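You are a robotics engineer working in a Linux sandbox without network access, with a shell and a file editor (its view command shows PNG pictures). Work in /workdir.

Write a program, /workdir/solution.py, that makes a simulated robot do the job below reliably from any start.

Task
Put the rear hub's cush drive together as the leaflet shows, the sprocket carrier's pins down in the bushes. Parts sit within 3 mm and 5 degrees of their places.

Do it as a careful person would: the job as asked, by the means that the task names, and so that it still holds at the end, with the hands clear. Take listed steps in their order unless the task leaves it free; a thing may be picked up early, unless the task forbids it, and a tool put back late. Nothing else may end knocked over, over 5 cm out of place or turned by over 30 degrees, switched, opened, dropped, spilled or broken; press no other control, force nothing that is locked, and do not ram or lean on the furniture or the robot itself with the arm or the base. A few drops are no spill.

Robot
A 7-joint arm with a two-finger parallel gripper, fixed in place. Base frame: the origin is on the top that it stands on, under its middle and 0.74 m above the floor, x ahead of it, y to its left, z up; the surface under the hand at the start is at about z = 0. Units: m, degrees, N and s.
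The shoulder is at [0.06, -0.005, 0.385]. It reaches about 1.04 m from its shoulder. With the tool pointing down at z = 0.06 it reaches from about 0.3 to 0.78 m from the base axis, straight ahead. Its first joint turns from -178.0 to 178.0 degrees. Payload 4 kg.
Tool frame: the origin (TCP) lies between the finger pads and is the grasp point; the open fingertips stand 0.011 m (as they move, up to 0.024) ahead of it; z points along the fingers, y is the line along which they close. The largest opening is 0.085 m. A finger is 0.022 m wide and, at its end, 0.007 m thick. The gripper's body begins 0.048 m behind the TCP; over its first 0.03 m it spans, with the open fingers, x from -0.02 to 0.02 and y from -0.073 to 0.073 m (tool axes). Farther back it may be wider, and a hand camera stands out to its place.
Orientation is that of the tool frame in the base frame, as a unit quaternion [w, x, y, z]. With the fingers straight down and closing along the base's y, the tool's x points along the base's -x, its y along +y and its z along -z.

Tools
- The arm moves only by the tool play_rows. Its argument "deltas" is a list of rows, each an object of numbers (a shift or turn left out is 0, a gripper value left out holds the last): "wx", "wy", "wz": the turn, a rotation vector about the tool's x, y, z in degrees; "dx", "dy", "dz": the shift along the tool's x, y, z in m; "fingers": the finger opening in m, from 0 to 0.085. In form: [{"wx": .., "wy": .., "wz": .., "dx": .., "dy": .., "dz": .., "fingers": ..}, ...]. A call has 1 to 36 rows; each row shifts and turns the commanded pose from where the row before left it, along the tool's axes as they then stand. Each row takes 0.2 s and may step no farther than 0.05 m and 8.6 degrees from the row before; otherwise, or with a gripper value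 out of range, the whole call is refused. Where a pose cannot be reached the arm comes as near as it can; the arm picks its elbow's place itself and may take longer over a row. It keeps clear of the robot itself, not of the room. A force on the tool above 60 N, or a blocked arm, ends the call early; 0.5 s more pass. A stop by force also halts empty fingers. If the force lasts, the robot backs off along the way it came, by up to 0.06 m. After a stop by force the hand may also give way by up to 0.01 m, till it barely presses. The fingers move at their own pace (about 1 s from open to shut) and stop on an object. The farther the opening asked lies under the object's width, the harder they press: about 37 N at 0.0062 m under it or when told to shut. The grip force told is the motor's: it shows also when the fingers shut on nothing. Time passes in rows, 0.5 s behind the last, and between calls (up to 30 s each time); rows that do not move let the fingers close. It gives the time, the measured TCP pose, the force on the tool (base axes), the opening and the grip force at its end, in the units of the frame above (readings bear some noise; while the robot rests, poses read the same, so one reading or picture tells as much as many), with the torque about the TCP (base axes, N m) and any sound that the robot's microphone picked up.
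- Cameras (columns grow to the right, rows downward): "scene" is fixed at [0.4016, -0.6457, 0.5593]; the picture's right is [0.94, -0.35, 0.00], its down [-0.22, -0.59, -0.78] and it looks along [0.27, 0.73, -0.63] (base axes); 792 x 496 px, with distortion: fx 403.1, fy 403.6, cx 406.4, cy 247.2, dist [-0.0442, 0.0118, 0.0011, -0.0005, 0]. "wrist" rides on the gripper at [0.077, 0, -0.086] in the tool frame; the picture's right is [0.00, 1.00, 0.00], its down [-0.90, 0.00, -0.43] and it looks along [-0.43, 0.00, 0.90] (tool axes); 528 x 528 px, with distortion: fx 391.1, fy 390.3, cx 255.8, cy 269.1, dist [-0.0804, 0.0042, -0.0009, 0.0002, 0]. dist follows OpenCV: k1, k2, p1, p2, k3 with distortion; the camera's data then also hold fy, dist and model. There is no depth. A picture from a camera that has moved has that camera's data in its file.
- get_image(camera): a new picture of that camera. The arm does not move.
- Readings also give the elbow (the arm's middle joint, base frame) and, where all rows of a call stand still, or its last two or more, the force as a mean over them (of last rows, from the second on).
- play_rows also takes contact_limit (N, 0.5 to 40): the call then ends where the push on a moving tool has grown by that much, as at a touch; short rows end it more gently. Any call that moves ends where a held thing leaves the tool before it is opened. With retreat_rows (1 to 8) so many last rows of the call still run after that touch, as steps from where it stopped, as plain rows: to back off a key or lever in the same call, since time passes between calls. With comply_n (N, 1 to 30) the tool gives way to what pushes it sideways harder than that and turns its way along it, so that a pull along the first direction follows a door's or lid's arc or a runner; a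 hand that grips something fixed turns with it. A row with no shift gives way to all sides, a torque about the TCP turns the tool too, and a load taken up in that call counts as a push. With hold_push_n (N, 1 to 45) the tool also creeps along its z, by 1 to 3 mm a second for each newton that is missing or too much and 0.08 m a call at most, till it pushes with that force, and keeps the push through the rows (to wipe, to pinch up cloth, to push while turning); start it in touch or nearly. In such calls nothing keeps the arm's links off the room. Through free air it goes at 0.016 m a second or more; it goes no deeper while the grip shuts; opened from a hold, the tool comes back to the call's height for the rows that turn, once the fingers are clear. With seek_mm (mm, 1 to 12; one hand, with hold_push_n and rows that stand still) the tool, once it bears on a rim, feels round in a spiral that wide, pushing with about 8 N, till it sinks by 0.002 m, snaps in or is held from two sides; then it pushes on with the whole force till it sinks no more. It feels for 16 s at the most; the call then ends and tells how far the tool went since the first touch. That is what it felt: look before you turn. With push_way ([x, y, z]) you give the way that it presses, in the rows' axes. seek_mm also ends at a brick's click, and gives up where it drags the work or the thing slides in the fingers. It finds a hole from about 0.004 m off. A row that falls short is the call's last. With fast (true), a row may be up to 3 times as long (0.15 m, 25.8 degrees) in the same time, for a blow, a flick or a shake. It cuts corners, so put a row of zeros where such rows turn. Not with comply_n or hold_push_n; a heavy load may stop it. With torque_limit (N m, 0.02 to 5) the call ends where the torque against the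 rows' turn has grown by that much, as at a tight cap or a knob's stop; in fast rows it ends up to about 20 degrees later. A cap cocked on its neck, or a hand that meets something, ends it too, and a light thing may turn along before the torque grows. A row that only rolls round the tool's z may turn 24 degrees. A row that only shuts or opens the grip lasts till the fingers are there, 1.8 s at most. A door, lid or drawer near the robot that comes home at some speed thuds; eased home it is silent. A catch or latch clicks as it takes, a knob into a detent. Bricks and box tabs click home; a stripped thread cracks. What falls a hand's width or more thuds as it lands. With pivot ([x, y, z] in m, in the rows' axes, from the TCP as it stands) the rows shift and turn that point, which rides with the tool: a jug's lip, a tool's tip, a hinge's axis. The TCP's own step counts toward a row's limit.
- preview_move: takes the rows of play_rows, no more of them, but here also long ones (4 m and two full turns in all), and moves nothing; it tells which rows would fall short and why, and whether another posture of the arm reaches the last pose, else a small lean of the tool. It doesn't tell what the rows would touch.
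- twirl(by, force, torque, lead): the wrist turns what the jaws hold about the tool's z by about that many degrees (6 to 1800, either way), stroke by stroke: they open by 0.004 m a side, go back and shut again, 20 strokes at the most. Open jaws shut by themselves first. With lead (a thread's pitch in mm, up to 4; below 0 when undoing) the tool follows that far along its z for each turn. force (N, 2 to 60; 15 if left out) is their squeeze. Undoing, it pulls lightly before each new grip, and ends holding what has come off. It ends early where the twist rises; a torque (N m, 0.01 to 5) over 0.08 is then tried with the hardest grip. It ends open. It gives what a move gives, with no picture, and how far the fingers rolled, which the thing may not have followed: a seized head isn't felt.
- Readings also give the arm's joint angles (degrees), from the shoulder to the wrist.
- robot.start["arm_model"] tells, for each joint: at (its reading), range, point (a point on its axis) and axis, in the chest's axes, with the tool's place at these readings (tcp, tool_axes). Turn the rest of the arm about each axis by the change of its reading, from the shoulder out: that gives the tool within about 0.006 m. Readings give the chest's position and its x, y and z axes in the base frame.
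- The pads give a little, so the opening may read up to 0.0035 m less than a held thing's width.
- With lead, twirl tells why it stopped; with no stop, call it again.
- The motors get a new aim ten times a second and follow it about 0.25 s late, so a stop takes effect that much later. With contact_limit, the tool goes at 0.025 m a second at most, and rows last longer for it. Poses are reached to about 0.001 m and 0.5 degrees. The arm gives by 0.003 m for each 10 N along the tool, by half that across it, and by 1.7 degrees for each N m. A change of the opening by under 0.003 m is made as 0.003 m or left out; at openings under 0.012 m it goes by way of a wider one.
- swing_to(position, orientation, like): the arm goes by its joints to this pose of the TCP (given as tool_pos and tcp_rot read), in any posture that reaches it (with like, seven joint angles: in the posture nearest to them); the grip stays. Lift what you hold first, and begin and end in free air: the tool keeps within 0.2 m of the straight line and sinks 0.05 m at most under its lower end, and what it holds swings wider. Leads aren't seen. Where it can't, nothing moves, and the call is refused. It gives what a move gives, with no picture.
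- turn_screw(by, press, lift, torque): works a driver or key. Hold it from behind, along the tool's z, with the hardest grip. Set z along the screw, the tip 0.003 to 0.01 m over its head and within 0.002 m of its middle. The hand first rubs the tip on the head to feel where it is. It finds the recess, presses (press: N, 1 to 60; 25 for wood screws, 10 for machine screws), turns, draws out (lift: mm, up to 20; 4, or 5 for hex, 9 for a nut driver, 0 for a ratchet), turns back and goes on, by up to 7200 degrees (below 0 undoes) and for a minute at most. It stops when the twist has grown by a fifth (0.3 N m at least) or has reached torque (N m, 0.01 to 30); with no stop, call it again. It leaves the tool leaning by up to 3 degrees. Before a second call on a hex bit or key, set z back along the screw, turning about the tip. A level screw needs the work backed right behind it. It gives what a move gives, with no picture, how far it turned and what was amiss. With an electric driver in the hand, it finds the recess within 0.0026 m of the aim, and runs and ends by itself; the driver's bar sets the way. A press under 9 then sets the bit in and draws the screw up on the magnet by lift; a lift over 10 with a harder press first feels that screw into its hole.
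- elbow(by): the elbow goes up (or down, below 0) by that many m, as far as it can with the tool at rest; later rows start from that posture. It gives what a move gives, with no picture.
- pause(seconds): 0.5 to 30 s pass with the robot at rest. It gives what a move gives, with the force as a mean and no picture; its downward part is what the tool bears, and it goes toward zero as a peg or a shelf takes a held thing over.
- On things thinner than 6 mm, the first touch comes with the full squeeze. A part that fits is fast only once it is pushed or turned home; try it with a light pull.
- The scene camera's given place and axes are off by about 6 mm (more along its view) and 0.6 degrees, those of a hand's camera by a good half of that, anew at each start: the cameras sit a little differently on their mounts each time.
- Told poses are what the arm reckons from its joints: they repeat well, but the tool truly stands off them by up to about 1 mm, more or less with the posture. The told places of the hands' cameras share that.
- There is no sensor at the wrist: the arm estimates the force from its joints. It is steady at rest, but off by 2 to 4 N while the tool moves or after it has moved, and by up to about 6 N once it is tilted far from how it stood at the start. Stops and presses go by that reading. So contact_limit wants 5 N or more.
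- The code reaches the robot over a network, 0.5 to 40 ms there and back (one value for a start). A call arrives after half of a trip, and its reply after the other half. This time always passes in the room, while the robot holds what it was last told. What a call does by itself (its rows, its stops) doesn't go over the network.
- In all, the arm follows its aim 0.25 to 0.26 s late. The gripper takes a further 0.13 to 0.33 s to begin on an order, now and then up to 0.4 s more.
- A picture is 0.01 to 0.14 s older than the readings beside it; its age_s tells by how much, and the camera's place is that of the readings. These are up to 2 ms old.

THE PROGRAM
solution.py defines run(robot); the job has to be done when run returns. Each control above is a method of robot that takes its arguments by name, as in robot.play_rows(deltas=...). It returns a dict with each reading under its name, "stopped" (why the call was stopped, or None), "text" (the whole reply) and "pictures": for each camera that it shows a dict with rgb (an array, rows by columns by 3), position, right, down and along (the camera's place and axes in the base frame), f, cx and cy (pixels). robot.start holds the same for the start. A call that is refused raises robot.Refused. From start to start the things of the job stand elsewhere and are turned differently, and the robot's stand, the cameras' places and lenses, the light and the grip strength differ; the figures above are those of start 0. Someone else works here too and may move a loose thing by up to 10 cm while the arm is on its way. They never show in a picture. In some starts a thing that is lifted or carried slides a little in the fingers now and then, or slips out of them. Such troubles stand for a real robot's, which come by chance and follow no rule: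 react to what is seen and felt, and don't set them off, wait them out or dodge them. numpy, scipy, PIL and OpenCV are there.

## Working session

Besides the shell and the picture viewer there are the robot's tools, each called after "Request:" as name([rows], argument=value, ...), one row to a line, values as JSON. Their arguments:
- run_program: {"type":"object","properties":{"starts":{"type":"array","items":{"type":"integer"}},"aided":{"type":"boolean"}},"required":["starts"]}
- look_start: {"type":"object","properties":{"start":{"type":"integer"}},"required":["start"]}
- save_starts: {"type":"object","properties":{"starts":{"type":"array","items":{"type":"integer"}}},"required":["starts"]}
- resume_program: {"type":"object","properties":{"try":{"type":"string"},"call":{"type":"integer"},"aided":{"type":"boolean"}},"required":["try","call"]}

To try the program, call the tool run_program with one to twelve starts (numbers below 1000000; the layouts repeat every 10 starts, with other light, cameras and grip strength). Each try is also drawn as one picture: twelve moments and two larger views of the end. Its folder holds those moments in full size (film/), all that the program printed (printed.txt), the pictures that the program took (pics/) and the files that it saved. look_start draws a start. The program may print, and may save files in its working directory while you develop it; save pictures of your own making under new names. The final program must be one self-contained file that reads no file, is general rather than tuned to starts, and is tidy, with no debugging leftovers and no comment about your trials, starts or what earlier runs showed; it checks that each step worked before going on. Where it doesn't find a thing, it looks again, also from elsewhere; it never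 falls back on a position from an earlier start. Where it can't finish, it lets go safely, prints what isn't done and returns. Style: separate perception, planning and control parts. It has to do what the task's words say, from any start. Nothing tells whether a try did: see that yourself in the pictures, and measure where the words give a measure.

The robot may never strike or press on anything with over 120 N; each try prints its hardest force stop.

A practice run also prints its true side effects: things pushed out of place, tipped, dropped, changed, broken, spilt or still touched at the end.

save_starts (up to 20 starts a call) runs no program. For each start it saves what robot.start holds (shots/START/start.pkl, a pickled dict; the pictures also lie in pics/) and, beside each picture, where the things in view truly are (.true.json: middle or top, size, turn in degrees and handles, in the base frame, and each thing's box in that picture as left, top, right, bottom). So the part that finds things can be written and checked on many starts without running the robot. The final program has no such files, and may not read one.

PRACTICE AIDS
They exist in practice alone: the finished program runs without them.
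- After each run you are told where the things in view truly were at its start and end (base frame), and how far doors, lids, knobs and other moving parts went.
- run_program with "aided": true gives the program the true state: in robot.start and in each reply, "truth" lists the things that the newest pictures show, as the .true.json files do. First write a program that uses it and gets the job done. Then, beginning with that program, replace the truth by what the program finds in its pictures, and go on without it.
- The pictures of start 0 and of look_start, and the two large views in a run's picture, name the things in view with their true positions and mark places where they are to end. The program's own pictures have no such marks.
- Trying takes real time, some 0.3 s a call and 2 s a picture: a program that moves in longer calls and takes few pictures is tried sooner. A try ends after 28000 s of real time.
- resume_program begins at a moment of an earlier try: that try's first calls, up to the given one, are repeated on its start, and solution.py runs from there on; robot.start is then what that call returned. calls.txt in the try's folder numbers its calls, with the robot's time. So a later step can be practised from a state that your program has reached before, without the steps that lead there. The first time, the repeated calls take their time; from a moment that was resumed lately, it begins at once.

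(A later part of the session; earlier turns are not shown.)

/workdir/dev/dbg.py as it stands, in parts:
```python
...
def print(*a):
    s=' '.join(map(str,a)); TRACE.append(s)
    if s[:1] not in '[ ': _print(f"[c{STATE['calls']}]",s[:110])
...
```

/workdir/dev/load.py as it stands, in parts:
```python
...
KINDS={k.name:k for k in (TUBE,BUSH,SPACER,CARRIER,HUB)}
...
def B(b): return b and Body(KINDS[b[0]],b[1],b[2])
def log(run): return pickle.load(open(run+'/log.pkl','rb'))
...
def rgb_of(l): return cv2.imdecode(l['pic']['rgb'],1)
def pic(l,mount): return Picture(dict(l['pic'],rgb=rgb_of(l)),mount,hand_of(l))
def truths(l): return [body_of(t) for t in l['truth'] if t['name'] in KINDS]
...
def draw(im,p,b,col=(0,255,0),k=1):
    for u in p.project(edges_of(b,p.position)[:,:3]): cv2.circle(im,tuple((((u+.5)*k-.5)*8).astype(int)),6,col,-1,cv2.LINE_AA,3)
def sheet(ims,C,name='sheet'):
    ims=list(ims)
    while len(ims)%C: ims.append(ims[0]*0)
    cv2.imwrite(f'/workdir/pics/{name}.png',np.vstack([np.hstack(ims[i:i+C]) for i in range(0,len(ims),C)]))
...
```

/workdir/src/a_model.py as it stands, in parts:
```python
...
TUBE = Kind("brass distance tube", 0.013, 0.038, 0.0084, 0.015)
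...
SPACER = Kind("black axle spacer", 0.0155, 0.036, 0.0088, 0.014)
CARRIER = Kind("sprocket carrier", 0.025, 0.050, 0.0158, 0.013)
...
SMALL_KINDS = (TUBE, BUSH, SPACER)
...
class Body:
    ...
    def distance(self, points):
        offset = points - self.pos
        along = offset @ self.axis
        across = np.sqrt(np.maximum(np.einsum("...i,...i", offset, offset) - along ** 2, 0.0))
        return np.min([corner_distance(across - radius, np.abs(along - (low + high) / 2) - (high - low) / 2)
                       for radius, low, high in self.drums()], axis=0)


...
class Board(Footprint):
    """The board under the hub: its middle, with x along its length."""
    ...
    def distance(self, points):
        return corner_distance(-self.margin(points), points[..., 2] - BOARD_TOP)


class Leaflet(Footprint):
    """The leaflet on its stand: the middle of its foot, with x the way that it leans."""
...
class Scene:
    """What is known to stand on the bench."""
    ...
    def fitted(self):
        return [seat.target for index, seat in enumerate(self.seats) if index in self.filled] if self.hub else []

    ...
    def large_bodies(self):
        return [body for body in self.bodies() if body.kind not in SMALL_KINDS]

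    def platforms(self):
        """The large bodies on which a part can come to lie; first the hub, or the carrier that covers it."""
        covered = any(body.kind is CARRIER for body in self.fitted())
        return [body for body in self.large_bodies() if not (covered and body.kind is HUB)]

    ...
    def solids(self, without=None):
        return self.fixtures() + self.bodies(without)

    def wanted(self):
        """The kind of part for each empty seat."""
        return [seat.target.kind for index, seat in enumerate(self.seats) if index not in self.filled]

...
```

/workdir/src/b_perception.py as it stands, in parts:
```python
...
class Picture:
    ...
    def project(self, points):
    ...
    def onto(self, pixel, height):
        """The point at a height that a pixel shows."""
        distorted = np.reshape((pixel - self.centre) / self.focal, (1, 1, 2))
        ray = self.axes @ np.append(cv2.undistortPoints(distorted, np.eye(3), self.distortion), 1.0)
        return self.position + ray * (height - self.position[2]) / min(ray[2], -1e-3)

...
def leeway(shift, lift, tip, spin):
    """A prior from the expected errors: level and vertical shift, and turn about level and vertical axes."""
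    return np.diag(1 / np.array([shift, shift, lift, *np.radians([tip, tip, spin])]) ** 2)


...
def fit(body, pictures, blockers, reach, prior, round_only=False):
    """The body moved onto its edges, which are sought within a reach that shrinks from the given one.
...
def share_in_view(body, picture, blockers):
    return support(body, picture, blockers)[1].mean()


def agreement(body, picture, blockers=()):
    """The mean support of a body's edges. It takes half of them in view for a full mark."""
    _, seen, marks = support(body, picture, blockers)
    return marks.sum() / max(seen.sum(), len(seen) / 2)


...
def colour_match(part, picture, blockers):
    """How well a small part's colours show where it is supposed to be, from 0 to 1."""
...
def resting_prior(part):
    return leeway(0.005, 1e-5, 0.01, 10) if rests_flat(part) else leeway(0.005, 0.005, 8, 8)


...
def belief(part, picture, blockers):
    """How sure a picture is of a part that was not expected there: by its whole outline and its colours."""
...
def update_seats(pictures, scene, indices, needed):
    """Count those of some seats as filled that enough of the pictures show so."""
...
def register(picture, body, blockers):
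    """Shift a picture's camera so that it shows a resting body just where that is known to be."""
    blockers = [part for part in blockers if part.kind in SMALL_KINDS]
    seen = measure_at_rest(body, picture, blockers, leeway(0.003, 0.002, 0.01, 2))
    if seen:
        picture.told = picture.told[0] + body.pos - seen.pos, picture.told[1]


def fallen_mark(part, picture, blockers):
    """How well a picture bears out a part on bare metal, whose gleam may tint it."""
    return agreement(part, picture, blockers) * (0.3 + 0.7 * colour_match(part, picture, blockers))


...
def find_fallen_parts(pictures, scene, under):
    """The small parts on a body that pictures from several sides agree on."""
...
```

Request:
run_program(starts=[700,701,702,703,704,705,706,707,708,709], aided=true)

```text
start 700: the program ran to its end; ended at 902 s after 452 calls; force stops 0; side effects: none; picture: runs/028_start700/film.png
truly, at the start (base frame, m): brass distance tube middle [0.349, 0.428, 0.031], turned -15.0 degrees; cush bush middle [0.292, 0.606, 0.027], turned -107.0 degrees; cush bush middle [0.12, 0.656, 0.027], turned 82.0 degrees; cush bush middle [0.238, 0.651, 0.027], turned 81.0 degrees; cush bush middle [0.148, 0.516, 0.027], turned 43.0 degrees; cush bush middle [0.354, 0.597, 0.027], turned -16.0 degrees; sprocket carrier middle [0.287, 0.148, 0.037], turned -171.0 degrees; black axle spacer middle [0.336, 0.476, 0.03], turned -90.0 degrees; rear wheel hub middle [0.205, 0.38, 0.028], turned -90.0 degrees; rear hub board middle [0.24, 0.38, 0.006], turned -90.0 degrees
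truly, at the end (base frame, m): brass distance tube middle [0.205, 0.38, 0.043], turned -84.0 degrees; sprocket carrier middle [0.205, 0.379, 0.061], turned -162.0 degrees; black axle spacer middle [0.205, 0.379, 0.08], turned -95.0 degrees; rear wheel hub middle [0.205, 0.38, 0.028], turned -90.0 degrees; rear hub board middle [0.24, 0.38, 0.006], turned -90.0 degrees; cush drive leaflet middle [0.513, 0.372, 0.133], turned -91.0 degrees
[c36] DROP 0 brass distance tube [-1.0, -2.0, 9.0] from hub [-1.0, -2.0, 57.0]
[c41] Looking again: injected drop.
[c108] Looking again: the cush bush is not as it was seen.
[c122] DROP 1 cush bush [48.0, -25.0, 24.0] from hub [95.0, -25.0, 67.0]
[c127] Looking again: injected drop.
[c239] DROP 5 cush bush [-1.0, -7.0, 11.0] from hub [14.0, -52.0, 54.0]
[c244] Looking again: injected drop.
[c322] DROP 6 sprocket carrier [3.0, -2.0, 14.0] from hub [3.0, -1.0, 77.0]
[c327] Looking again: injected drop.
[c368] DROP 7 black axle spacer [69.0, -32.0, 3.0] from hub [69.0, -32.0, 91.0]
[c373] Looking again: injected drop.
[c393] Looking again: the black axle spacer is not as it was seen.
[c408] Looking again: the black axle spacer is not as it was seen.
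[c423] Looking again: the black axle spacer is not as it was seen.
[c452] The cush drive is together.
[c452] real 1628 cpu 302 pictures 119

start 701: the program ran to its end; ended at 603 s after 335 calls; force stops 0; side effects: none; picture: runs/028_start701/film.png
truly, at the start (base frame, m): brass distance tube middle [0.402, 0.596, 0.031], turned -109.0 degrees; cush bush middle [0.224, 0.635, 0.027], turned -112.0 degrees; cush bush middle [0.465, 0.703, 0.015], turned -88.0 degrees; cush bush middle [0.211, 0.704, 0.027], turned -132.0 degrees; cush bush middle [0.176, 0.565, 0.027], turned 112.0 degrees; cush bush middle [0.365, 0.64, 0.027], turned -90.0 degrees; sprocket carrier middle [0.315, 0.209, 0.037], turned -172.0 degrees; black axle spacer middle [0.336, 0.578, 0.03], turned -8.0 degrees; rear wheel hub middle [0.255, 0.43, 0.028], turned -90.0 degrees; rear hub board middle [0.29, 0.43, 0.006], turned -90.0 degrees; cush drive leaflet middle [0.56, 0.456, 0.133], turned -89.0 degrees
truly, at the end (base frame, m): brass distance tube middle [0.255, 0.43, 0.043], turned -107.0 degrees; sprocket carrier middle [0.255, 0.429, 0.061], turned -162.0 degrees; black axle spacer middle [0.255, 0.43, 0.08], turned 6.0 degrees; rear wheel hub middle [0.255, 0.43, 0.028], turned -90.0 degrees; rear hub board middle [0.29, 0.43, 0.006], turned -90.0 degrees; cush drive leaflet middle [0.56, 0.456, 0.133], turned -89.0 degrees
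[c36] Looking again: the brass distance tube is not as it was seen.
[c66] DROP 1 cush bush [20.0, -17.0, 3.0] from hub [67.0, -16.0, 46.0]
[c71] Looking again: injected drop.
[c134] DROP 3 cush bush [-3.0, -8.0, 17.0] from hub [-42.0, 20.0, 59.0]
[c139] Looking again: injected drop.
[c230] DROP 5 cush bush [7.0, 9.0, 18.0] from hub [21.0, -36.0, 60.0]
[c235] Looking again: injected drop.
[c296] DROP 7 black axle spacer [4.0, -18.0, 6.0] from hub [4.0, -17.0, 94.0]
[c301] Looking again: injected drop.
[c335] The cush drive is together.
[c335] real 1202 cpu 140 pictures 83

start 702: the program ran to its end; ended at 2401 s after 1525 calls; force stops 0; side effects: none; picture: runs/028_start702/film.png
truly, at the start (base frame, m): brass distance tube middle [0.382, 0.534, 0.031], turned 87.0 degrees; cush bush middle [0.057, 0.529, 0.015], turned 93.0 degrees; cush bush middle [0.066, 0.696, 0.015], turned -89.0 degrees; cush bush middle [0.419, 0.704, 0.015], turned 87.0 degrees; cush bush middle [0.192, 0.59, 0.027], turned 101.0 degrees; cush bush middle [0.263, 0.651, 0.027], turned 27.0 degrees; sprocket carrier middle [0.24, 0.23, 0.037], turned -90.0 degrees; black axle spacer middle [0.366, 0.285, 0.03], turned -126.0 degrees; rear wheel hub middle [0.205, 0.43, 0.028], turned -90.0 degrees; rear hub board middle [0.24, 0.43, 0.006], turned -90.0 degrees
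truly, at the end (base frame, m): brass distance tube middle [0.205, 0.43, 0.043], turned 65.0 degrees; sprocket carrier middle [0.205, 0.431, 0.061], turned -90.0 degrees; black axle spacer middle [0.205, 0.431, 0.08], turned -128.0 degrees; rear wheel hub middle [0.205, 0.43, 0.028], turned -90.0 degrees; rear hub board middle [0.24, 0.43, 0.006], turned -90.0 degrees; cush drive leaflet middle [0.513, 0.42, 0.133], turned -90.0 degrees
[c44] DROP 0 brass distance tube [15.0, 39.0, 0.0] from hub [15.0, 39.0, 46.0]
[c49] Looking again: injected drop.
[c104] DROP 1 cush bush [19.0, 9.0, 21.0] from hub [68.0, 9.0, 64.0]
[c109] Looking again: injected drop.
[c229] DROP 4 cush bush [-26.0, 12.0, 2.0] from hub [-65.0, -16.0, 44.0]
[c234] Looking again: injected drop.
[c305] DROP 5 cush bush [-34.0, -14.0, 14.0] from hub [-19.0, -60.0, 58.0]
[c310] Looking again: injected drop.
[c389] DROP 6 sprocket carrier [17.0, -24.0, 14.0] from hub [17.0, -24.0, 76.0]
[c394] Looking again: injected drop.
[c451] DROP 7 black axle spacer [-13.0, 16.0, 16.0] from hub [-12.0, 17.0, 105.0]
[c456] Looking again: injected drop.
[c614] Looking again: no black axle spacer was found that can be grasped.
[c764] Looking again: no black axle spacer was found that can be grasped.
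[c909] Looking again: no black axle spacer was found that can be grasped.
[c1067] Looking again: no black axle spacer was found that can be grasped.
[c1215] Looking again: no black axle spacer was found that can be grasped.
[c1348] Looking again: no black axle spacer was found that can be grasped.
[c1495] Looking again: no black axle spacer was found that can be grasped.
[c1525] The cush drive is together.
[c1525] real 3748 cpu 595 pictures 416

start 703: the program ran to its end; ended at 841 s after 436 calls; force stops 0; side effects: none; picture: runs/028_start703/film.png
truly, at the start (base frame, m): brass distance tube middle [0.454, 0.377, 0.013], turned 90.0 degrees; cush bush middle [0.308, 0.753, 0.015], turned -179.0 degrees; cush bush middle [0.191, 0.604, 0.027], turned -117.0 degrees; cush bush middle [0.377, 0.692, 0.027], turned 123.0 degrees; cush bush middle [0.123, 0.55, 0.015], turned 90.0 degrees; cush bush middle [0.365, 0.64, 0.027], turned -90.0 degrees; sprocket carrier middle [0.377, 0.191, 0.037], turned 177.0 degrees; black axle spacer middle [0.382, 0.373, 0.03], turned 25.0 degrees; rear wheel hub middle [0.255, 0.43, 0.028], turned -90.0 degrees; rear hub board middle [0.29, 0.43, 0.006], turned -90.0 degrees
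truly, at the end (base frame, m): brass distance tube middle [0.255, 0.43, 0.043], turned -65.0 degrees; sprocket carrier middle [0.254, 0.43, 0.061], turned -162.0 degrees; black axle spacer middle [0.254, 0.431, 0.08], turned 23.0 degrees; rear wheel hub middle [0.255, 0.43, 0.028], turned -90.0 degrees; rear hub board middle [0.29, 0.43, 0.006], turned -90.0 degrees; cush drive leaflet middle [0.57, 0.43, 0.133], turned -90.0 degrees
[c91] DROP 0 brass distance tube [19.0, 21.0, 1.0] from hub [19.0, 21.0, 49.0]
[c96] Looking again: injected drop.
[c141] DROP 1 cush bush [-18.0, -77.0, 9.0] from hub [28.0, -77.0, 51.0]
[c146] Looking again: injected drop.
[c209] DROP 3 cush bush [-76.0, -2.0, 18.0] from hub [-115.0, 27.0, 60.0]
[c214] Looking again: injected drop.
[c323] DROP 5 cush bush [50.0, 45.0, 25.0] from hub [65.0, -1.0, 68.0]
[c328] Looking again: injected drop.
[c375] DROP 6 sprocket carrier [-7.0, 70.0, 11.0] from hub [-8.0, 69.0, 75.0]
[c380] Looking again: injected drop.
[c436] The cush drive is together.
[c436] real 1472 cpu 205 pictures 104

start 704: the program ran to its end; ended at 817 s after 450 calls; force stops 0; side effects: none; picture: runs/028_start704/film.png
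truly, at the start (base frame, m): brass distance tube middle [0.379, 0.557, 0.031], turned 23.0 degrees; cush bush middle [0.127, 0.555, 0.027], turned -5.0 degrees; cush bush middle [0.152, 0.717, 0.027], turned -65.0 degrees; cush bush middle [0.278, 0.694, 0.027], turned 38.0 degrees; cush bush middle [0.345, 0.755, 0.015], turned 3.0 degrees; cush bush middle [0.358, 0.651, 0.027], turned 167.0 degrees; sprocket carrier middle [0.291, 0.168, 0.037], turned -107.0 degrees; black axle spacer middle [0.335, 0.429, 0.03], turned 63.0 degrees; cush drive leaflet middle [0.512, 0.428, 0.133], turned -90.0 degrees; rear wheel hub middle [0.205, 0.43, 0.028], turned -90.0 degrees; rear hub board middle [0.24, 0.43, 0.006], turned -90.0 degrees
truly, at the end (base frame, m): brass distance tube middle [0.205, 0.43, 0.043], turned 25.0 degrees; sprocket carrier middle [0.205, 0.43, 0.061], turned -89.0 degrees; black axle spacer middle [0.205, 0.43, 0.08], turned 64.0 degrees; rear wheel hub middle [0.205, 0.43, 0.028], turned -90.0 degrees; rear hub board middle [0.24, 0.43, 0.006], turned -90.0 degrees; cush drive leaflet middle [0.512, 0.428, 0.133], turned -90.0 degrees
[c44] DROP 0 brass distance tube [-13.0, -19.0, 7.0] from hub [-13.0, -19.0, 54.0]
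[c49] Looking again: injected drop.
[c105] Looking again: the cush bush is not between the fingers.
[c120] DROP 2 cush bush [19.0, -35.0, 20.0] from hub [33.0, 11.0, 64.0]
[c125] Looking again: injected drop.
[c187] DROP 3 cush bush [68.0, 19.0, 10.0] from hub [29.0, 47.0, 54.0]
[c192] Looking again: injected drop.
[c299] DROP 5 cush bush [65.0, 40.0, 12.0] from hub [79.0, -5.0, 55.0]
[c304] Looking again: injected drop.
[c382] DROP 6 sprocket carrier [10.0, -7.0, 13.0] from hub [10.0, -7.0, 76.0]
[c387] Looking again: injected drop.
[c450] The cush drive is together.
[c450] real 1481 cpu 189 pictures 109

start 705: the program ran to its end; ended at 707 s after 363 calls; force stops 0; side effects: none; picture: runs/028_start705/film.png
truly, at the start (base frame, m): brass distance tube middle [0.371, 0.343, 0.031], turned -37.0 degrees; cush bush middle [0.242, 0.575, 0.027], turned 162.0 degrees; cush bush middle [0.145, 0.566, 0.027], turned 149.0 degrees; cush bush middle [0.235, 0.702, 0.027], turned 93.0 degrees; cush bush middle [0.306, 0.759, 0.015], turned -177.0 degrees; cush bush middle [0.292, 0.647, 0.027], turned 66.0 degrees; sprocket carrier middle [0.24, 0.23, 0.037], turned -90.0 degrees; black axle spacer middle [0.38, 0.617, 0.03], turned -45.0 degrees; cush drive leaflet middle [0.517, 0.43, 0.133], turned -90.0 degrees; rear hub board middle [0.24, 0.43, 0.006], turned -90.0 degrees; rear wheel hub middle [0.205, 0.43, 0.028], turned -90.0 degrees
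truly, at the end (base frame, m): brass distance tube middle [0.205, 0.43, 0.043], turned 44.0 degrees; sprocket carrier middle [0.206, 0.43, 0.061], turned -90.0 degrees; black axle spacer middle [0.206, 0.431, 0.08], turned 52.0 degrees; rear wheel hub middle [0.205, 0.43, 0.028], turned -90.0 degrees; rear hub board middle [0.24, 0.43, 0.006], turned -90.0 degrees; cush drive leaflet middle [0.517, 0.43, 0.133], turned -90.0 degrees
[c44] DROP 0 brass distance tube [38.0, -9.0, 16.0] from hub [38.0, -8.0, 62.0]
[c49] Looking again: injected drop.
[c119] DROP 1 cush bush [-77.0, 18.0, 23.0] from hub [-29.0, 17.0, 66.0]
[c124] Looking again: injected drop.
[c256] DROP 5 cush bush [-22.0, -66.0, 18.0] from hub [-8.0, -112.0, 62.0]
[c261] Looking again: injected drop.
[c309] DROP 7 black axle spacer [3.0, 4.0, 8.0] from hub [3.0, 5.0, 96.0]
[c314] Looking again: injected drop.
[c363] The cush drive is together.
[c363] real 1313 cpu 180 pictures 88

start 706: the program ran to its end; ended at 669 s after 351 calls; force stops 0; side effects: none; picture: runs/028_start706/film.png
truly, at the start (base frame, m): brass distance tube middle [0.379, 0.323, 0.031], turned -134.0 degrees; cush bush middle [0.165, 0.521, 0.027], turned -126.0 degrees; cush bush middle [0.124, 0.654, 0.015], turned 89.0 degrees; cush bush middle [0.228, 0.642, 0.027], turned -9.0 degrees; cush bush middle [0.325, 0.607, 0.027], turned 107.0 degrees; cush bush middle [0.316, 0.522, 0.027], turned 106.0 degrees; sprocket carrier middle [0.29, 0.18, 0.037], turned -90.0 degrees; black axle spacer middle [0.416, 0.389, 0.03], turned 141.0 degrees; cush drive leaflet middle [0.564, 0.389, 0.133], turned -89.0 degrees; rear hub board middle [0.29, 0.38, 0.006], turned -90.0 degrees; rear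 wheel hub middle [0.255, 0.38, 0.028], turned -90.0 degrees
truly, at the end (base frame, m): brass distance tube middle [0.255, 0.38, 0.043], turned -131.0 degrees; sprocket carrier middle [0.256, 0.38, 0.061], turned -90.0 degrees; black axle spacer middle [0.256, 0.38, 0.08], turned 145.0 degrees; rear wheel hub middle [0.255, 0.38, 0.028], turned -90.0 degrees; rear hub board middle [0.29, 0.38, 0.006], turned -90.0 degrees; cush drive leaflet middle [0.564, 0.389, 0.133], turned -89.0 degrees
[c43] DROP 0 brass distance tube [19.0, -13.0, 16.0] from hub [18.0, -13.0, 63.0]
[c48] Looking again: injected drop.
[c138] DROP 3 cush bush [-22.0, -31.0, 18.0] from hub [-61.0, -3.0, 62.0]
[c143] Looking again: injected drop.
[c250] DROP 6 sprocket carrier [-24.0, 14.0, 7.0] from hub [-25.0, 13.0, 70.0]
[c255] Looking again: injected drop.
[c312] DROP 7 black axle spacer [18.0, 8.0, 21.0] from hub [17.0, 7.0, 109.0]
[c317] Looking again: injected drop.
[c351] The cush drive is together.
[c351] real 1372 cpu 213 pictures 90

start 707: the program ran to its end; ended at 682 s after 363 calls; force stops 0; side effects: none; picture: runs/028_start707/film.png
truly, at the start (base frame, m): brass distance tube middle [0.311, 0.344, 0.031], turned 32.0 degrees; cush bush middle [0.189, 0.709, 0.027], turned 78.0 degrees; cush bush middle [0.088, 0.695, 0.027], turned 150.0 degrees; cush bush middle [0.158, 0.602, 0.027], turned -178.0 degrees; cush bush middle [0.254, 0.809, 0.015], turned -3.0 degrees; cush bush middle [0.265, 0.69, 0.027], turned -90.0 degrees; sprocket carrier middle [0.19, 0.28, 0.037], turned -90.0 degrees; black axle spacer middle [0.316, 0.452, 0.03], turned -80.0 degrees; rear wheel hub middle [0.155, 0.48, 0.028], turned -90.0 degrees; rear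 hub board middle [0.19, 0.48, 0.006], turned -90.0 degrees
truly, at the end (base frame, m): brass distance tube middle [0.155, 0.48, 0.043], turned 35.0 degrees; sprocket carrier middle [0.155, 0.481, 0.061], turned -90.0 degrees; black axle spacer middle [0.155, 0.481, 0.08], turned -81.0 degrees; rear wheel hub middle [0.155, 0.48, 0.028], turned -90.0 degrees; rear hub board middle [0.19, 0.48, 0.006], turned -90.0 degrees; cush drive leaflet middle [0.459, 0.507, 0.133], turned -91.0 degrees
[c45] DROP 0 brass distance tube [12.0, -62.0, 16.0] from hub [11.0, -62.0, 63.0]
[c50] Looking again: injected drop.
[c149] Looking again: the cush bush is not as it was seen.
[c195] DROP 5 cush bush [13.0, 55.0, 16.0] from hub [27.0, 10.0, 59.0]
[c200] Looking again: injected drop.
[c246] Looking again: the cush bush is not as it was seen.
[c295] DROP 6 sprocket carrier [-8.0, 8.0, 13.0] from hub [-8.0, 8.0, 75.0]
[c300] Looking again: injected drop.
[c363] The cush drive is together.
[c363] real 1299 cpu 197 pictures 92

start 708: the program ran to its end; ended at 2511 s after 1374 calls; force stops 0; side effects: none; picture: runs/028_start708/film.png
truly, at the start (base frame, m): brass distance tube middle [0.354, 0.614, 0.013], turned 90.0 degrees; cush bush middle [0.019, 0.692, 0.015], turned 88.0 degrees; cush bush middle [0.182, 0.567, 0.027], turned -55.0 degrees; cush bush middle [0.121, 0.71, 0.027], turned -111.0 degrees; cush bush middle [0.114, 0.601, 0.027], turned -25.0 degrees; cush bush middle [0.265, 0.64, 0.027], turned -90.0 degrees; sprocket carrier middle [0.242, 0.151, 0.036], turned 106.0 degrees; black axle spacer middle [0.354, 0.335, 0.015], turned 89.0 degrees
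truly, at the end (base frame, m): brass distance tube middle [0.18, 0.2, 0.025], turned -85.0 degrees; cush bush middle [0.019, 0.692, 0.015], turned 88.0 degrees; cush bush middle [0.182, 0.567, 0.027], turned -55.0 degrees; cush bush middle [0.121, 0.71, 0.027], turned -111.0 degrees; cush bush middle [0.114, 0.601, 0.027], turned -25.0 degrees; cush bush middle [0.265, 0.64, 0.027], turned -90.0 degrees; sprocket carrier middle [0.241, 0.151, 0.036], turned 106.0 degrees; black axle spacer middle [0.354, 0.335, 0.015], turned 89.0 degrees
[c43] Looking again: the arm stopped short (stopped in row 22: the held thing left the tool; the commanded pose is n
[c60] DROP 0 brass distance tube [45.0, -26.0, 24.0] from hub [45.0, -26.0, 70.0]
[c65] Looking again: injected drop.
[c203] Looking again: there is no clear way to the next pose.
[c382] Looking again: no brass distance tube was found that can be grasped.
[c545] Looking again: no brass distance tube was found that can be grasped.
[c703] Looking again: no brass distance tube was found that can be grasped.
[c866] Looking again: no brass distance tube was found that can be grasped.
[c1041] Looking again: no brass distance tube was found that can be grasped.
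[c1223] Looking again: no brass distance tube was found that can be grasped.
[c1373] Looking again: no brass distance tube was found that can be grasped.
[c1374] Not done. Still to fit: brass distance tube, cush bush, cush bush, cush bush, cush bush, cush bush, sprocket c
[c1374] real 3870 cpu 986 pictures 369

start 709: the program ran to its end; ended at 670 s after 341 calls; force stops 0; side effects: none; picture: runs/028_start709/film.png
truly, at the start (base frame, m): brass distance tube middle [0.422, 0.539, 0.031], turned 18.0 degrees; cush bush middle [0.244, 0.807, 0.015], turned -4.0 degrees; cush bush middle [0.167, 0.609, 0.027], turned 119.0 degrees; cush bush middle [0.319, 0.765, 0.027], turned 177.0 degrees; cush bush middle [0.151, 0.723, 0.027], turned -162.0 degrees; cush bush middle [0.314, 0.69, 0.027], turned -103.0 degrees; sprocket carrier middle [0.29, 0.28, 0.037], turned -90.0 degrees; black axle spacer middle [0.454, 0.307, 0.015], turned 89.0 degrees; rear wheel hub middle [0.255, 0.48, 0.028], turned -90.0 degrees; rear hub board middle [0.29, 0.48, 0.006], turned -90.0 degrees
truly, at the end (base frame, m): brass distance tube middle [0.255, 0.48, 0.043], turned 19.0 degrees; sprocket carrier middle [0.255, 0.48, 0.061], turned -90.0 degrees; black axle spacer middle [0.255, 0.48, 0.08], turned -37.0 degrees; rear wheel hub middle [0.255, 0.48, 0.028], turned -90.0 degrees; rear hub board middle [0.29, 0.48, 0.006], turned -90.0 degrees; cush drive leaflet middle [0.571, 0.48, 0.133], turned -90.0 degrees
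[c60] DROP 1 cush bush [8.0, 35.0, 25.0] from hub [56.0, 35.0, 68.0]
[c65] Looking again: injected drop.
[c152] DROP 3 cush bush [-48.0, -1.0, 16.0] from hub [-87.0, 27.0, 58.0]
[c157] Looking again: injected drop.
[c213] DROP 4 cush bush [-3.0, 49.0, 17.0] from hub [-41.0, 21.0, 59.0]
[c218] Looking again: injected drop.
[c341] The cush drive is together.
[c341] real 1273 cpu 185 pictures 86
```

```bash
cd /workdir; grep -v "observe\|elbow" runs/028_start708/trace.txt | cut -c1-220 | head -70; echo ......; n=$(grep -n "DROP 7" runs/028_start702/trace.txt | cut -d: -f1); tail -n +$n runs/028_start702/trace.txt | grep -v "elbow\|preview" | uniq -c | cut -c1-220 | (head -40; echo ...; tail -30)
```

```text
[0s c0] find_bench
[0s c0]  straighten_arm
       swing_to tcp [0.2703, 0.3634, 0.3603] F [-1.7, -0.6, 0.0] w 0.0851 E 0.7861 J [58, 18, -2, 94, 1, 68, -1] 
[16s c10] calibrate_camera
[76s c32] pick tube[352.2, 616.0, 13.0]t90.0 stand
       play_rows tcp [0.346, 0.6163, 0.0305] F [-0.9, 0.3, 1.2] w 0.0422 E 0.5062 J [74, 73, -10, 60, 55, 53, 66] 
       play_rows tcp [0.3484, 0.6162, 0.0311] F [-1.2, -0.3, 0.7] w 0.0422 E 0.5061 J [74, 73, -10, 60, 55, 53, 66] 
[98s c41] set_down
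       play_rows tcp [0.2803, 0.5696, 0.0868] F [-1.8, -1.3, 0.7] w 0.0 E 0.488 J [22, 76, -51, 85, 10, 27, 82] stopped in row 22: the held thing left the tool; the commanded pose is now the measured one
Looking again: the arm stopped short (stopped in row 22: the held thing left the tool; the commanded pose is now the measured one).
[102s c43] recover
[112s c49] pick tube[291.0, 581.7, 31.0]t0.0 fit
       play_rows tcp [0.2918, 0.5816, 0.0581] F [-2.1, 1.2, 3.7] w 0.0422 E 0.5569 J [77, 66, 20, 65, -23, 53, 80] 
[126s c57] insert 0
DROP 0 brass distance tube [45.0, -26.0, 24.0] from hub [45.0, -26.0, 70.0]
   landed [([180.0, 200.0, 25.0], 90)]
Looking again: injected drop.
[139s c65] recover
[144s c70]  locate_hub
[148s c73]  inspect hub[154.0, 431.1, 28.0]t0.0
      fallen 3 ['carrier[240.2, 152.8, 42.7]t2.8m0.31'] [] 13.5
[160s c82]  inspect carrier[240.2, 152.8, 42.7]t2.8
      fallen 3 ['carrier[240.2, 152.8, 42.5]t2.9m0.43'] [] 17.4
      preview: would fall short: row 1 (row 1: the arm would meet the robot's body; short by 0.051 m and 0.0 degrees; no clear posture reaches th
      preview: would fall short: row 1 (row 1: the arm would meet the robot's body; short by 0.051 m and 4.0 degrees; no clear posture reaches th
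      preview: would fall short: row 2 (row 2: the arm would meet the robot's body; short by 0.043 m and 6.0 degrees; no clear posture reaches th
      preview: would fall short: row 2 (row 2: the arm would meet the robot's body; short by 0.02 m and 4.0 degrees; no clear posture reaches the
      preview: would fall short: row 3 (row 3: the arm would meet the robot's body; short by 0.007 m and 2.0 degrees; no clear posture reaches th
      preview: would fall short: row 1 (row 1: the arm would meet the robot's body; short by 0.048 m and 2.0 degrees; no clear posture reaches th
[423s c191] pick carrier[240.1, 151.7, 37.7]t2.7 fit
[423s c191]  straighten_arm
       swing_to tcp [0.2699, 0.3638, 0.36] F [-0.8, -0.6, 0.8] w 0.0851 E 0.7861 J [59, 18, -1, 94, 0, 68, 0] 
       play_rows tcp [0.2445, 0.1527, 0.0714] F [-1.1, 0.2, 3.4] w 0.0666 E 0.6921 J [34, 43, -2, 138, -9, 6, 11] 
[457s c203] set_down
Looking again: there is no clear way to the next pose.
[457s c203] recover
[457s c203]  set_down
       play_rows tcp [0.2444, 0.1521, 0.0718] F [-1.4, -1.3, -2.5] w 0.0499 E 0.6919 J [34, 43, -3, 138, -9, 6, 11] stopped in row 19: the force on the tool changed by as much 
[470s c209]  inspect carrier[241.0, 152.2, 38.8]t2.5
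      fallen 3 ['carrier[240.9, 152.3, 39.2]t2.7m0.43'] [] 15.9
[483s c218]  inspect hub[154.0, 431.1, 28.0]t0.0
      fallen 3 ['carrier[240.9, 152.3, 39.2]t2.7m0.43'] [] 12.0
      preview: would fall short: row 4 (row 4: the arm would meet the robot's body; short by 0.018 m and 10.0 degrees; no clear posture reaches t
      preview: would fall short: row 1 (row 1: the arm would meet the robot's body; short by 0.046 m and 0.0 degrees; another posture of the arm 
      preview: would fall short: row 1 (row 1: the arm would meet the robot's body; short by 0.054 m and 3.0 degrees; another posture of the arm 
      preview: would fall short: row 2 (row 2: the arm would meet the robot's body; short by 0.056 m and 7.0 degrees; another posture of the arm 
      preview: would fall short: row 1 (row 1: the arm would meet the robot's body; short by 0.044 m and 3.0 degrees; another posture of the arm 
[746s c356] straighten_arm
       swing_to tcp [0.4743, 0.0717, 0.3601] F [-1.6, -0.8, 0.3] w 0.0851 E 0.7859 J [8, 18, -2, 94, 1, 68, -1] 
      preview: would fall short: row 4 (row 4: the arm would meet the robot's body; short by 0.147 m and 0.0 degrees; no clear posture reaches th
      preview: would fall short: row 3 (row 3: the arm would meet the robot's body; short by 0.124 m and 0.0 degrees; no clear posture reaches th
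      preview: would fall short: row 4 (row 4: the arm would meet the robot's body; short by 0.152 m and 0.0 degrees; no clear posture reaches th
      preview: would fall short: row 3 (row 3: the arm would meet the robot's body; short by 0.115 m and 0.0 degrees; no clear posture reaches th
      preview: would fall short: row 5 (row 5: the arm would meet the robot's body; short by 0.154 m and 0.0 degrees; no clear posture reaches th
      preview: would fall short: row 3 (row 3: the arm would meet the robot's body; short by 0.075 m and 0.0 degrees; no clear posture reaches th
      preview: would fall short: row 3 (row 3: the arm would meet the robot's body; short by 0.085 m and 0.0 degrees; another posture of the arm 
      preview: would fall short: row 3 (row 3: the arm would meet the robot's body; short by 0.073 m and 0.0 degrees; no clear posture reaches th
      preview: would fall short: row 4 (row 4: the arm would meet the robot's body; short by 0.147 m and 0.0 degrees; no clear posture reaches th
      preview: would fall short: row 3 (row 3: the arm would meet the robot's body; short by 0.124 m and 0.0 degrees; no clear posture reaches th
      preview: would fall short: row 4 (row 4: the arm would meet the robot's body; short by 0.152 m and 0.0 degrees; no clear posture reaches th
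      preview: would fall short: row 3 (row 3: the arm would meet the robot's body; short by 0.115 m and 0.0 degrees; no clear posture reaches th
      preview: would fall short: row 5 (row 5: the arm would meet the robot's body; short by 0.154 m and 0.0 degrees; no clear posture reaches th
      preview: would fall short: row 3 (row 3: the arm would meet the robot's body; short by 0.075 m and 0.0 degrees; no clear posture reaches th
      preview: would fall short: row 3 (row 3: the arm would meet the robot's body; short by 0.085 m and 0.0 degrees; another posture of the arm 
      preview: would fall short: row 3 (row 3: the arm would meet the robot's body; short by 0.073 m and 0.0 degrees; no clear posture reaches th
Looking again: no brass distance tube was found that can be grasped.
[776s c382] recover
[780s c385]  inspect carrier[240.8, 151.7, 39.5]t2.6
      fallen 3 ['carrier[240.8, 151.7, 39.4]t2.4m0.45'] [] 16.4
[796s c394]  inspect hub[154.0, 431.1, 28.0]t0.0
......
      1 DROP 7 black axle spacer [-13.0, 16.0, 16.0] from hub [-12.0, 17.0, 105.0]
      1    landed [([193.0, 448.0, 104.0], 0)]
      1 Looking again: injected drop.
      1 [919s c456] recover
      1       observe 0 [0, 1, 2, 3, 4, 5, 6] ['black'] 
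      1 [925s c461]  locate_hub
      1 [927s c464]  inspect carrier[204.6, 431.9, 61.0]t0.0
      3       observe 0 [0, 1, 2, 3, 4, 5, 6] ['black'] 
      1       fallen 3 [] [0, 1, 2, 3, 4, 5, 6] 8.1
     39       observe 0 [0, 1, 2, 3, 4, 5, 6] ['black'] 
      1 Looking again: no black axle spacer was found that can be grasped.
      1 [1119s c614] recover
      1       observe 0 [0, 1, 2, 3, 4, 5, 6] ['black'] 
      1 [1122s c617]  inspect carrier[204.6, 431.9, 61.0]t0.0
      3       observe 0 [0, 1, 2, 3, 4, 5, 6] ['black'] 
      1       fallen 3 [] [0, 1, 2, 3, 4, 5, 6] 8.9
     34       observe 0 [0, 1, 2, 3, 4, 5, 6] ['black'] 
      1 [1298s c748] straighten_arm
      1        swing_to tcp [0.2713, 0.3632, 0.3601] F [-1.3, -1.4, -0.2] w 0.0848 E 0.7858 J [59, 18, -1, 94, 0, 68, 0] 
      4       observe 0 [0, 1, 2, 3, 4, 5, 6] ['black'] 
      1 Looking again: no black axle spacer was found that can be grasped.
      1 [1330s c764] recover
      1       observe 0 [0, 1, 2, 3, 4, 5, 6] ['black'] 
      1 [1333s c767]  inspect carrier[204.6, 431.9, 61.0]t0.0
      3       observe 0 [0, 1, 2, 3, 4, 5, 6] ['black'] 
      1       fallen 3 [] [0, 1, 2, 3, 4, 5, 6] 8.6
     37       observe 0 [0, 1, 2, 3, 4, 5, 6] ['black'] 
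      1 Looking again: no black axle spacer was found that can be grasped.
      1 [1535s c909] recover
      1       observe 0 [0, 1, 2, 3, 4, 5, 6] ['black'] 
      1 [1538s c912]  inspect carrier[204.6, 431.9, 61.0]t0.0
      3       observe 0 [0, 1, 2, 3, 4, 5, 6] ['black'] 
      1       fallen 3 [] [0, 1, 2, 3, 4, 5, 6] 8.4
     22       observe 0 [0, 1, 2, 3, 4, 5, 6] ['black'] 
      1 [1659s c991] straighten_arm
      1        swing_to tcp [0.2703, 0.3641, 0.3603] F [-0.7, -0.2, 0.0] w 0.0848 E 0.786 J [59, 18, -1, 94, 0, 68, 0] 
     16       observe 0 [0, 1, 2, 3, 4, 5, 6] ['black'] 
      1 [1736s c1041] straighten_arm
      1        swing_to tcp [0.4753, 0.0637, 0.3601] F [-1.1, -0.1, 0.2] w 0.0848 E 0.7862 J [9, 18, 1, 94, 0, 68, 1] 
      2       observe 0 [0, 1, 2, 3, 4, 5, 6] ['black'] 
...
```

View /workdir/runs/028_start708/film.png

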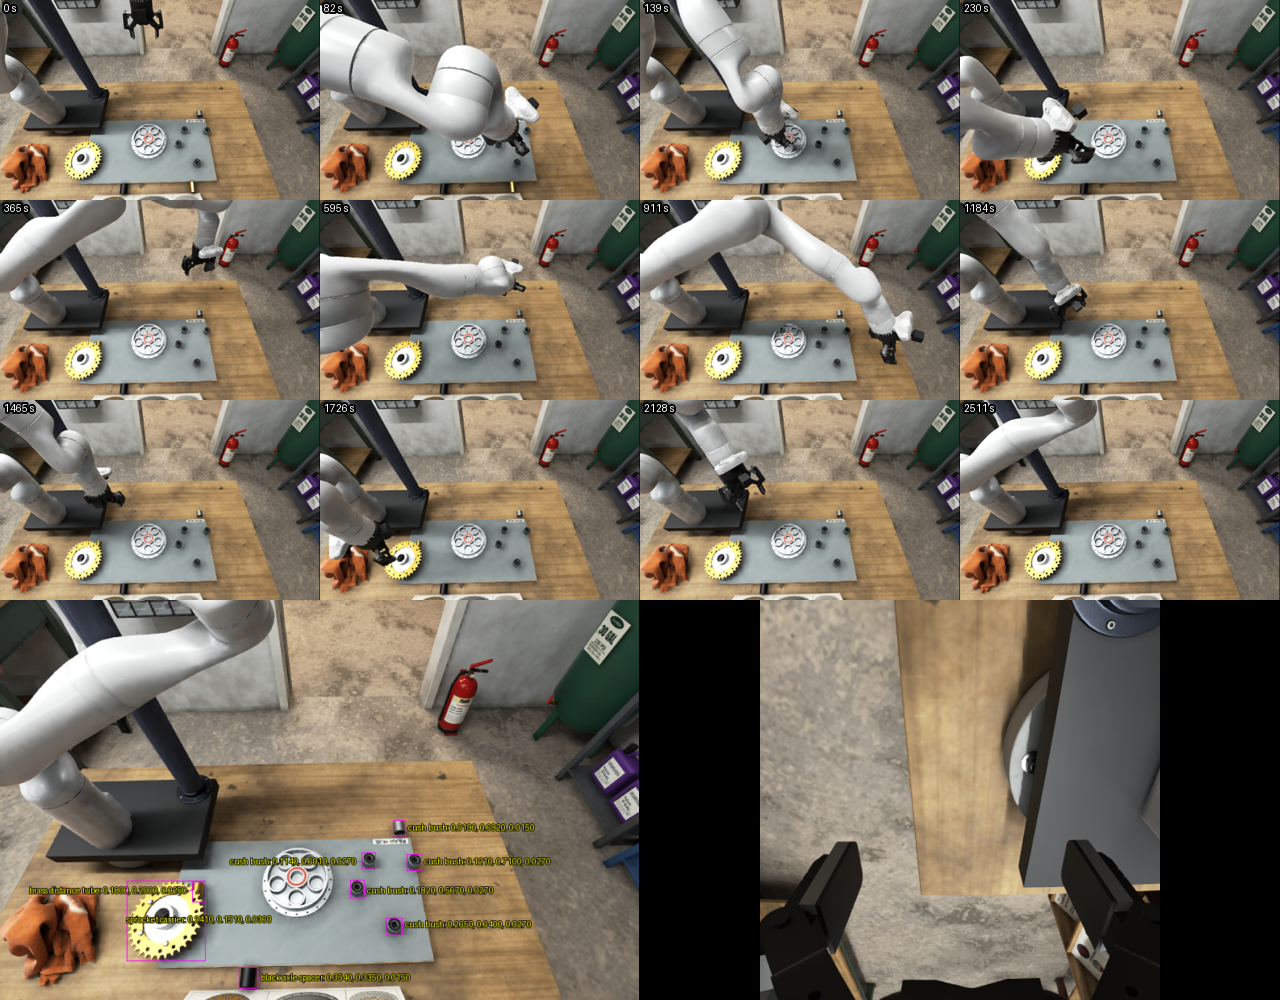

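```bash
cd /workdir; grep -n "" runs/028_start702/trace.txt | tail -22 | cut -c1-200; cat > /tmp/a.py <<'E'
exec(open('/workdir/dev/load.py').read())
r='/workdir/runs/028_start702'; L=log(r)
I=[l for l in L if l['tag'].endswith('inspect') and l['call']>456]
print(len(I),[l['call'] for l in I])
ims=[]
for l in I[:3]+I[-3:]:
    p=pic(l,l['mount']); im=rgb_of(l)[...,::-1].copy()
    t=[b for b in truths(l) if b.kind is SPACER][0]
    s=fit(t,[p],[],.002,leeway(.002,.002,2,2))
    print(l['call'],t.pos,s.pos,round(agreement(s,p),2),round(colour_match(s,p,[]),2),round(fallen_mark(s,p,[]),2))
    u=p.project(t.pos).astype(int); im2=im.copy(); draw(im2,p,s)
    ims.append(cv2.resize(im[max(u[1]-130,0):u[1]+130,max(u[0]-130,0):u[0]+130],(400,400)))
sheet(ims,3)
E
python3 /tmp/a.py
```

```text
648:      observe 0 [0, 1, 2, 3, 4, 5, 6] ['black'] 
649:      observe 0 [0, 1, 2, 3, 4, 5, 6] ['black'] 
650:      observe 0 [0, 1, 2, 3, 4, 5, 6] ['black'] 
651:       elbow tcp [0.5256, 0.0718, 0.1962] F [-0.1, 0.9, 0.3] w 0.0848 E 0.7269 J [41, 35, 18, 116, 47, 28, -114] 
652:      observe 0 [0, 1, 2, 3, 4, 5, 6] ['black'] 
653:Looking again: no black axle spacer was found that can be grasped.
654:[2348s c1495] recover
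655:      observe 0 [0, 1, 2, 3, 4, 5, 6] ['black'] 
656:[2350s c1498]  inspect carrier[204.6, 431.9, 61.0]t0.0
657:       elbow tcp [0.2002, 0.4187, 0.1998] F [-0.6, 0.8, 1.2] w 0.0848 E 0.7341 J [60, 34, -16, 104, 13, 44, -8] 
658:      observe 0 [0, 1, 2, 3, 4, 5, 6] ['black'] 
659:      observe 0 [0, 1, 2, 3, 4, 5, 6] ['black'] 
660:      observe 0 [0, 1, 2, 3, 4, 5, 6] ['black'] 
661:      fallen 3 ['spacer[193.6, 449.1, 103.8]t4.1m0.30'] [0, 1, 2, 3, 4, 5, 6] 8.2
662:[2366s c1508] pick spacer[193.6, 449.1, 103.8]t4.1 fit
663:      observe 1 [0, 1, 2, 3, 4, 5, 6] [] 
664:       play_rows tcp [0.1928, 0.4486, 0.1282] F [-0.8, 1.0, 0.8] w 0.0468 E 0.6569 J [51, 50, -38, 100, 44, 47, 70] 
665:[2388s c1516] insert 7
666:       play_rows tcp [0.2051, 0.4311, 0.1105] F [1.7, -2.4, -0.4] w 0.0308 E 0.6521 J [48, 51, -37, 104, 45, 42, 70] 
667:[2398s c1523] confirm {6, 7}
668:[2398s c1524] withdraw
669:The cush drive is together.
24 [467, 470, 473, 620, 623, 626, 770, 773, 776, 915, 918, 921, 1073, 1076, 1079, 1221, 1224, 1227, 1354, 1358, 1361, 1501, 1504, 1508]
467 [0.193 0.448 0.104] [0.192 0.449 0.103] 0.4 1.0 0.4
470 [0.193 0.448 0.104] [0.192 0.449 0.103] 0.43 0.0 0.13
473 [0.193 0.448 0.104] [0.192 0.449 0.103] 0.41 0.0 0.12
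1501 [0.193 0.448 0.104] [0.192 0.449 0.103] 0.35 0.95 0.34
1504 [0.193 0.448 0.104] [0.192 0.449 0.103] 0.45 0.49 0.29
1508 [0.193 0.448 0.104] [0.192 0.449 0.103] 0.46 0.0 0.14
```

View /workdir/pics/sheet.png

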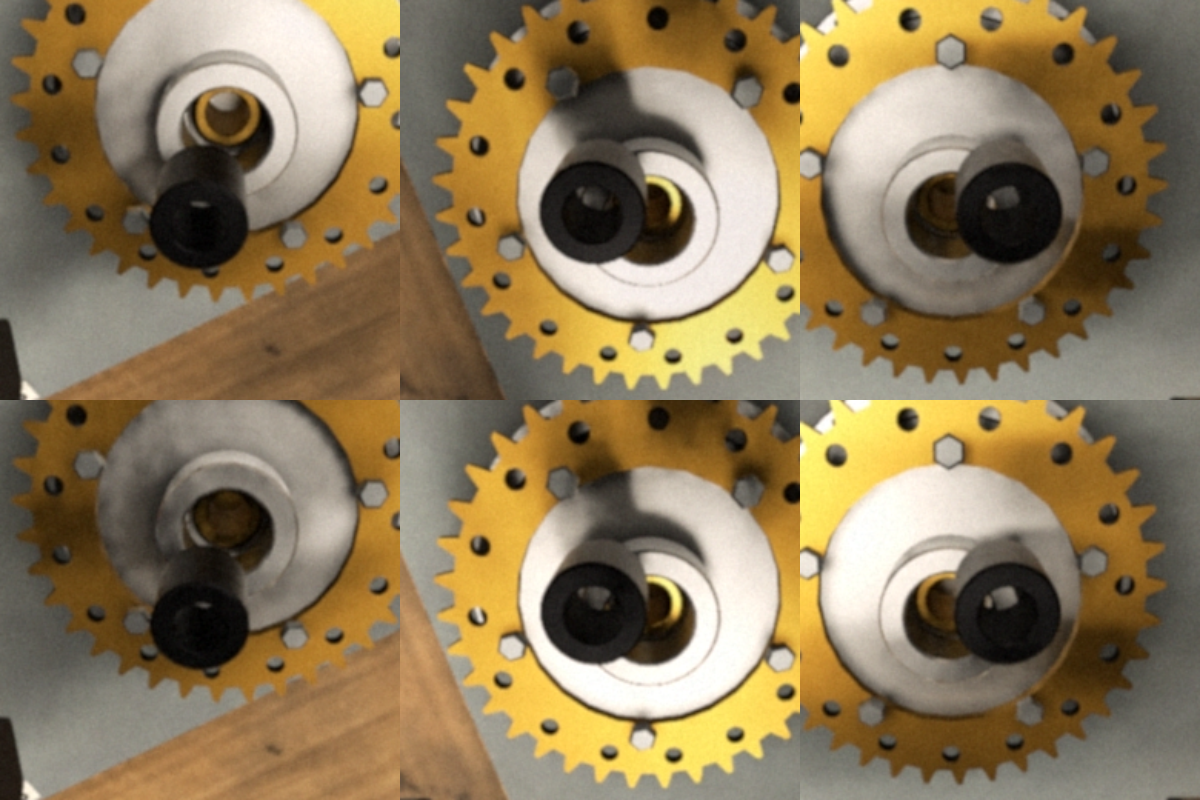

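```bash
cd /workdir; cat > dev/fallen_eval.py <<'E'
exec(open('/workdir/dev/load.py').read())
import multiprocessing as mp
def groups(r):
    L=log(r); G=[]; cur=[]
    for l in L:
        if l['tag'].endswith('inspect') and (not cur or len(cur)<3): cur.append(l)
        else:
            if len(cur)>1: G.append(cur)
            cur=[l] if l['tag'].endswith('inspect') else []
    return G
def work(r):
    cv2.setNumThreads(1)
    out=[]
    for g in groups(r)[:12]:
        l=g[-1]
        if not l['truth']: continue
        s=Scene(); s.hub=B(l['hub']); s.board=Board(*l['board']); s.leaflet=l['leaflet'] and Leaflet(*l['leaflet']); s.filled=set(l['filled']); s.loose=[B(b) for b in l['loose'] if b[0]==CARRIER.name]
        P=[pic(x,x['mount']) for x in g]
        aim=np.mean([p.onto(p.centre,.055) for p in P],axis=0)
        under=min(s.platforms(),key=lambda b:np.linalg.norm(b.pos[:2]-aim[:2]))
        for p in P: register(p,under,s.fitted())
        update_seats(P,s,range(8),2)
        if not s.wanted(): continue
        T=[np.array(t['centre']) for t in l['truth'] if t['name'] in KINDS]; TK=[t['name'] for t in l['truth'] if t['name'] in KINDS]
        bl=[*s.large_bodies(),*s.fitted()]
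        for part in find_fallen_parts(P,s,under):
            if any(np.linalg.norm(part.pos-o.pos)<.022 for o in s.fitted() if o.kind in SMALL_KINDS) or any(b.distance(part.pos)<=0 for b in s.large_bodies()): continue
            d=[np.linalg.norm(t-part.pos) for t in T]; i=int(np.argmin(d))
            out.append((r,l['call'],part.kind.name,part.pos,part.tilt,d[i],TK[i],[agreement(part,p,bl) for p in P],[colour_match(part,p,bl) for p in P]))
    return out
if __name__=='__main__':
    R=sorted(r[:-8] for pat in ('015','016','020','021','028') for r in glob.glob(f'/workdir/runs/{pat}_*/log.pkl'))
    with mp.Pool(2,maxtasksperchild=1) as pool: res=pool.map(work,R,1)
    pickle.dump(sum(res,[]),open('/workdir/dev/fallen.pkl','wb'))
E
OMP_NUM_THREADS=1 OPENBLAS_NUM_THREADS=1 nohup python3 dev/fallen_eval.py > /tmp/fe.log 2>&1 &
cat > /tmp/a.py <<'E'
exec(open('/workdir/dev/load.py').read())
r='/workdir/runs/028_start708'; L=log(r)
last=None
for l in L:
    t=[(np.round(b[1]*1e3).tolist(),round(B(b).tilt)) for b in l['loose'] if b[0]==TUBE.name]
    s=str(t)
    if (len(t)!=last): print(l['call'],l['tag'],t)
    last=len(t)
pickle.dump([l for l in L if 65<l['call']<230],open('/tmp/l708.pkl','wb'))
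E
python3 /tmp/a.py
```

```text
4 find_bench []
29  [([353.0, 616.0, 13.0], 90)]
49 recover []
52 pick [([291.0, 582.0, 31.0], 0)]
65 insert []
116 recover [([181.0, 200.0, 25.0], 90)]
212 recover/inspect []
```

```bash
cd /workdir; cat > /tmp/a.py <<'E'
exec(open('/workdir/dev/load.py').read())
L=pickle.load(open('/tmp/l708.pkl','rb'))
ims=[]
for l in L:
    T=[b for b in truths(l) if b.kind is TUBE]
    if not T: continue
    t=T[0]; p=pic(l,l['mount']); im=rgb_of(l)[...,::-1].copy()
    s=Scene(); s.hub=B(l['hub']); s.board=Board(*l['board']); s.leaflet=Leaflet(*l['leaflet']); s.loose=[B(b) for b in l['loose'] if b[0]==CARRIER.name]
    bl=s.solids()
    f=fit(t,[p],bl,.003,resting_prior(t))
    u=p.project(t.pos).astype(int)
    if u.min()<0 or u.max()>527: continue
    print(l['call'],l['tag'],'d',round(np.linalg.norm(p.position-t.pos),2),'view',round(share_in_view(f,p,bl),2),'agr',round(agreement(f,p,bl),2),'col',round(colour_match(f,p,bl),2),'bel',round(belief(f,p,bl),2))
    im=cv2.copyMakeBorder(im,70,70,70,70,0)
    c=cv2.resize(im[u[1]:u[1]+140,u[0]:u[0]+140],(280,280)); cv2.putText(c,str(l['call']),(5,20),0,.7,(0,255,0),2); ims.append(c)
sheet(ims[:20],5)
E
python3 /tmp/a.py
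```

```text
70 recover d 0.34 view 0.42 agr 0.32 col 1.0 bel 0.0
73 recover/locate_hub d 0.38 view 0.0 agr 0.0 col 0.0 bel 0.0
79 recover/inspect d 0.37 view 0.75 agr 0.27 col 1.0 bel 0.0
86 recover/inspect d 0.28 view 0.17 agr 0.21 col 0.0 bel 0.0
89 recover/inspect d 0.27 view 0.21 agr 0.27 col 1.0 bel 0.0
92 recover/inspect d 0.25 view 0.48 agr 0.35 col 1.0 bel 0.0
95 recover d 0.38 view 0.52 agr 0.38 col 1.0 bel 0.0
98 recover d 0.43 view 0.0 agr 0.0 col 0.0 bel 0.0
110 recover d 0.29 view 0.0 agr 0.0 col 0.0 bel 0.0
113 recover d 0.34 view 0.76 agr 0.41 col 1.0 bel 0.23
119  d 0.42 view 0.21 agr 0.18 col 1.0 bel 0.0
122  d 0.38 view 0.52 agr 0.3 col 1.0 bel 0.0
134  d 0.29 view 0.0 agr 0.0 col 0.0 bel 0.0
137  d 0.34 view 0.78 agr 0.4 col 1.0 bel 0.25
198 pick d 0.23 view 0.19 agr 0.24 col 0.0 bel 0.0
201 pick d 0.18 view 0.13 agr 0.16 col 0.0 bel 0.0
209 recover d 0.27 view 1.0 agr 0.17 col 1.0 bel 0.01
212 recover/inspect d 0.28 view 0.25 agr 0.28 col 0.0 bel 0.0
215 recover/inspect d 0.26 view 0.26 agr 0.29 col 1.0 bel 0.0
218 recover/inspect d 0.24 view 0.52 agr 0.36 col 1.0 bel 0.0
224 recover/inspect d 0.37 view 0.71 agr 0.28 col 1.0 bel 0.0
```

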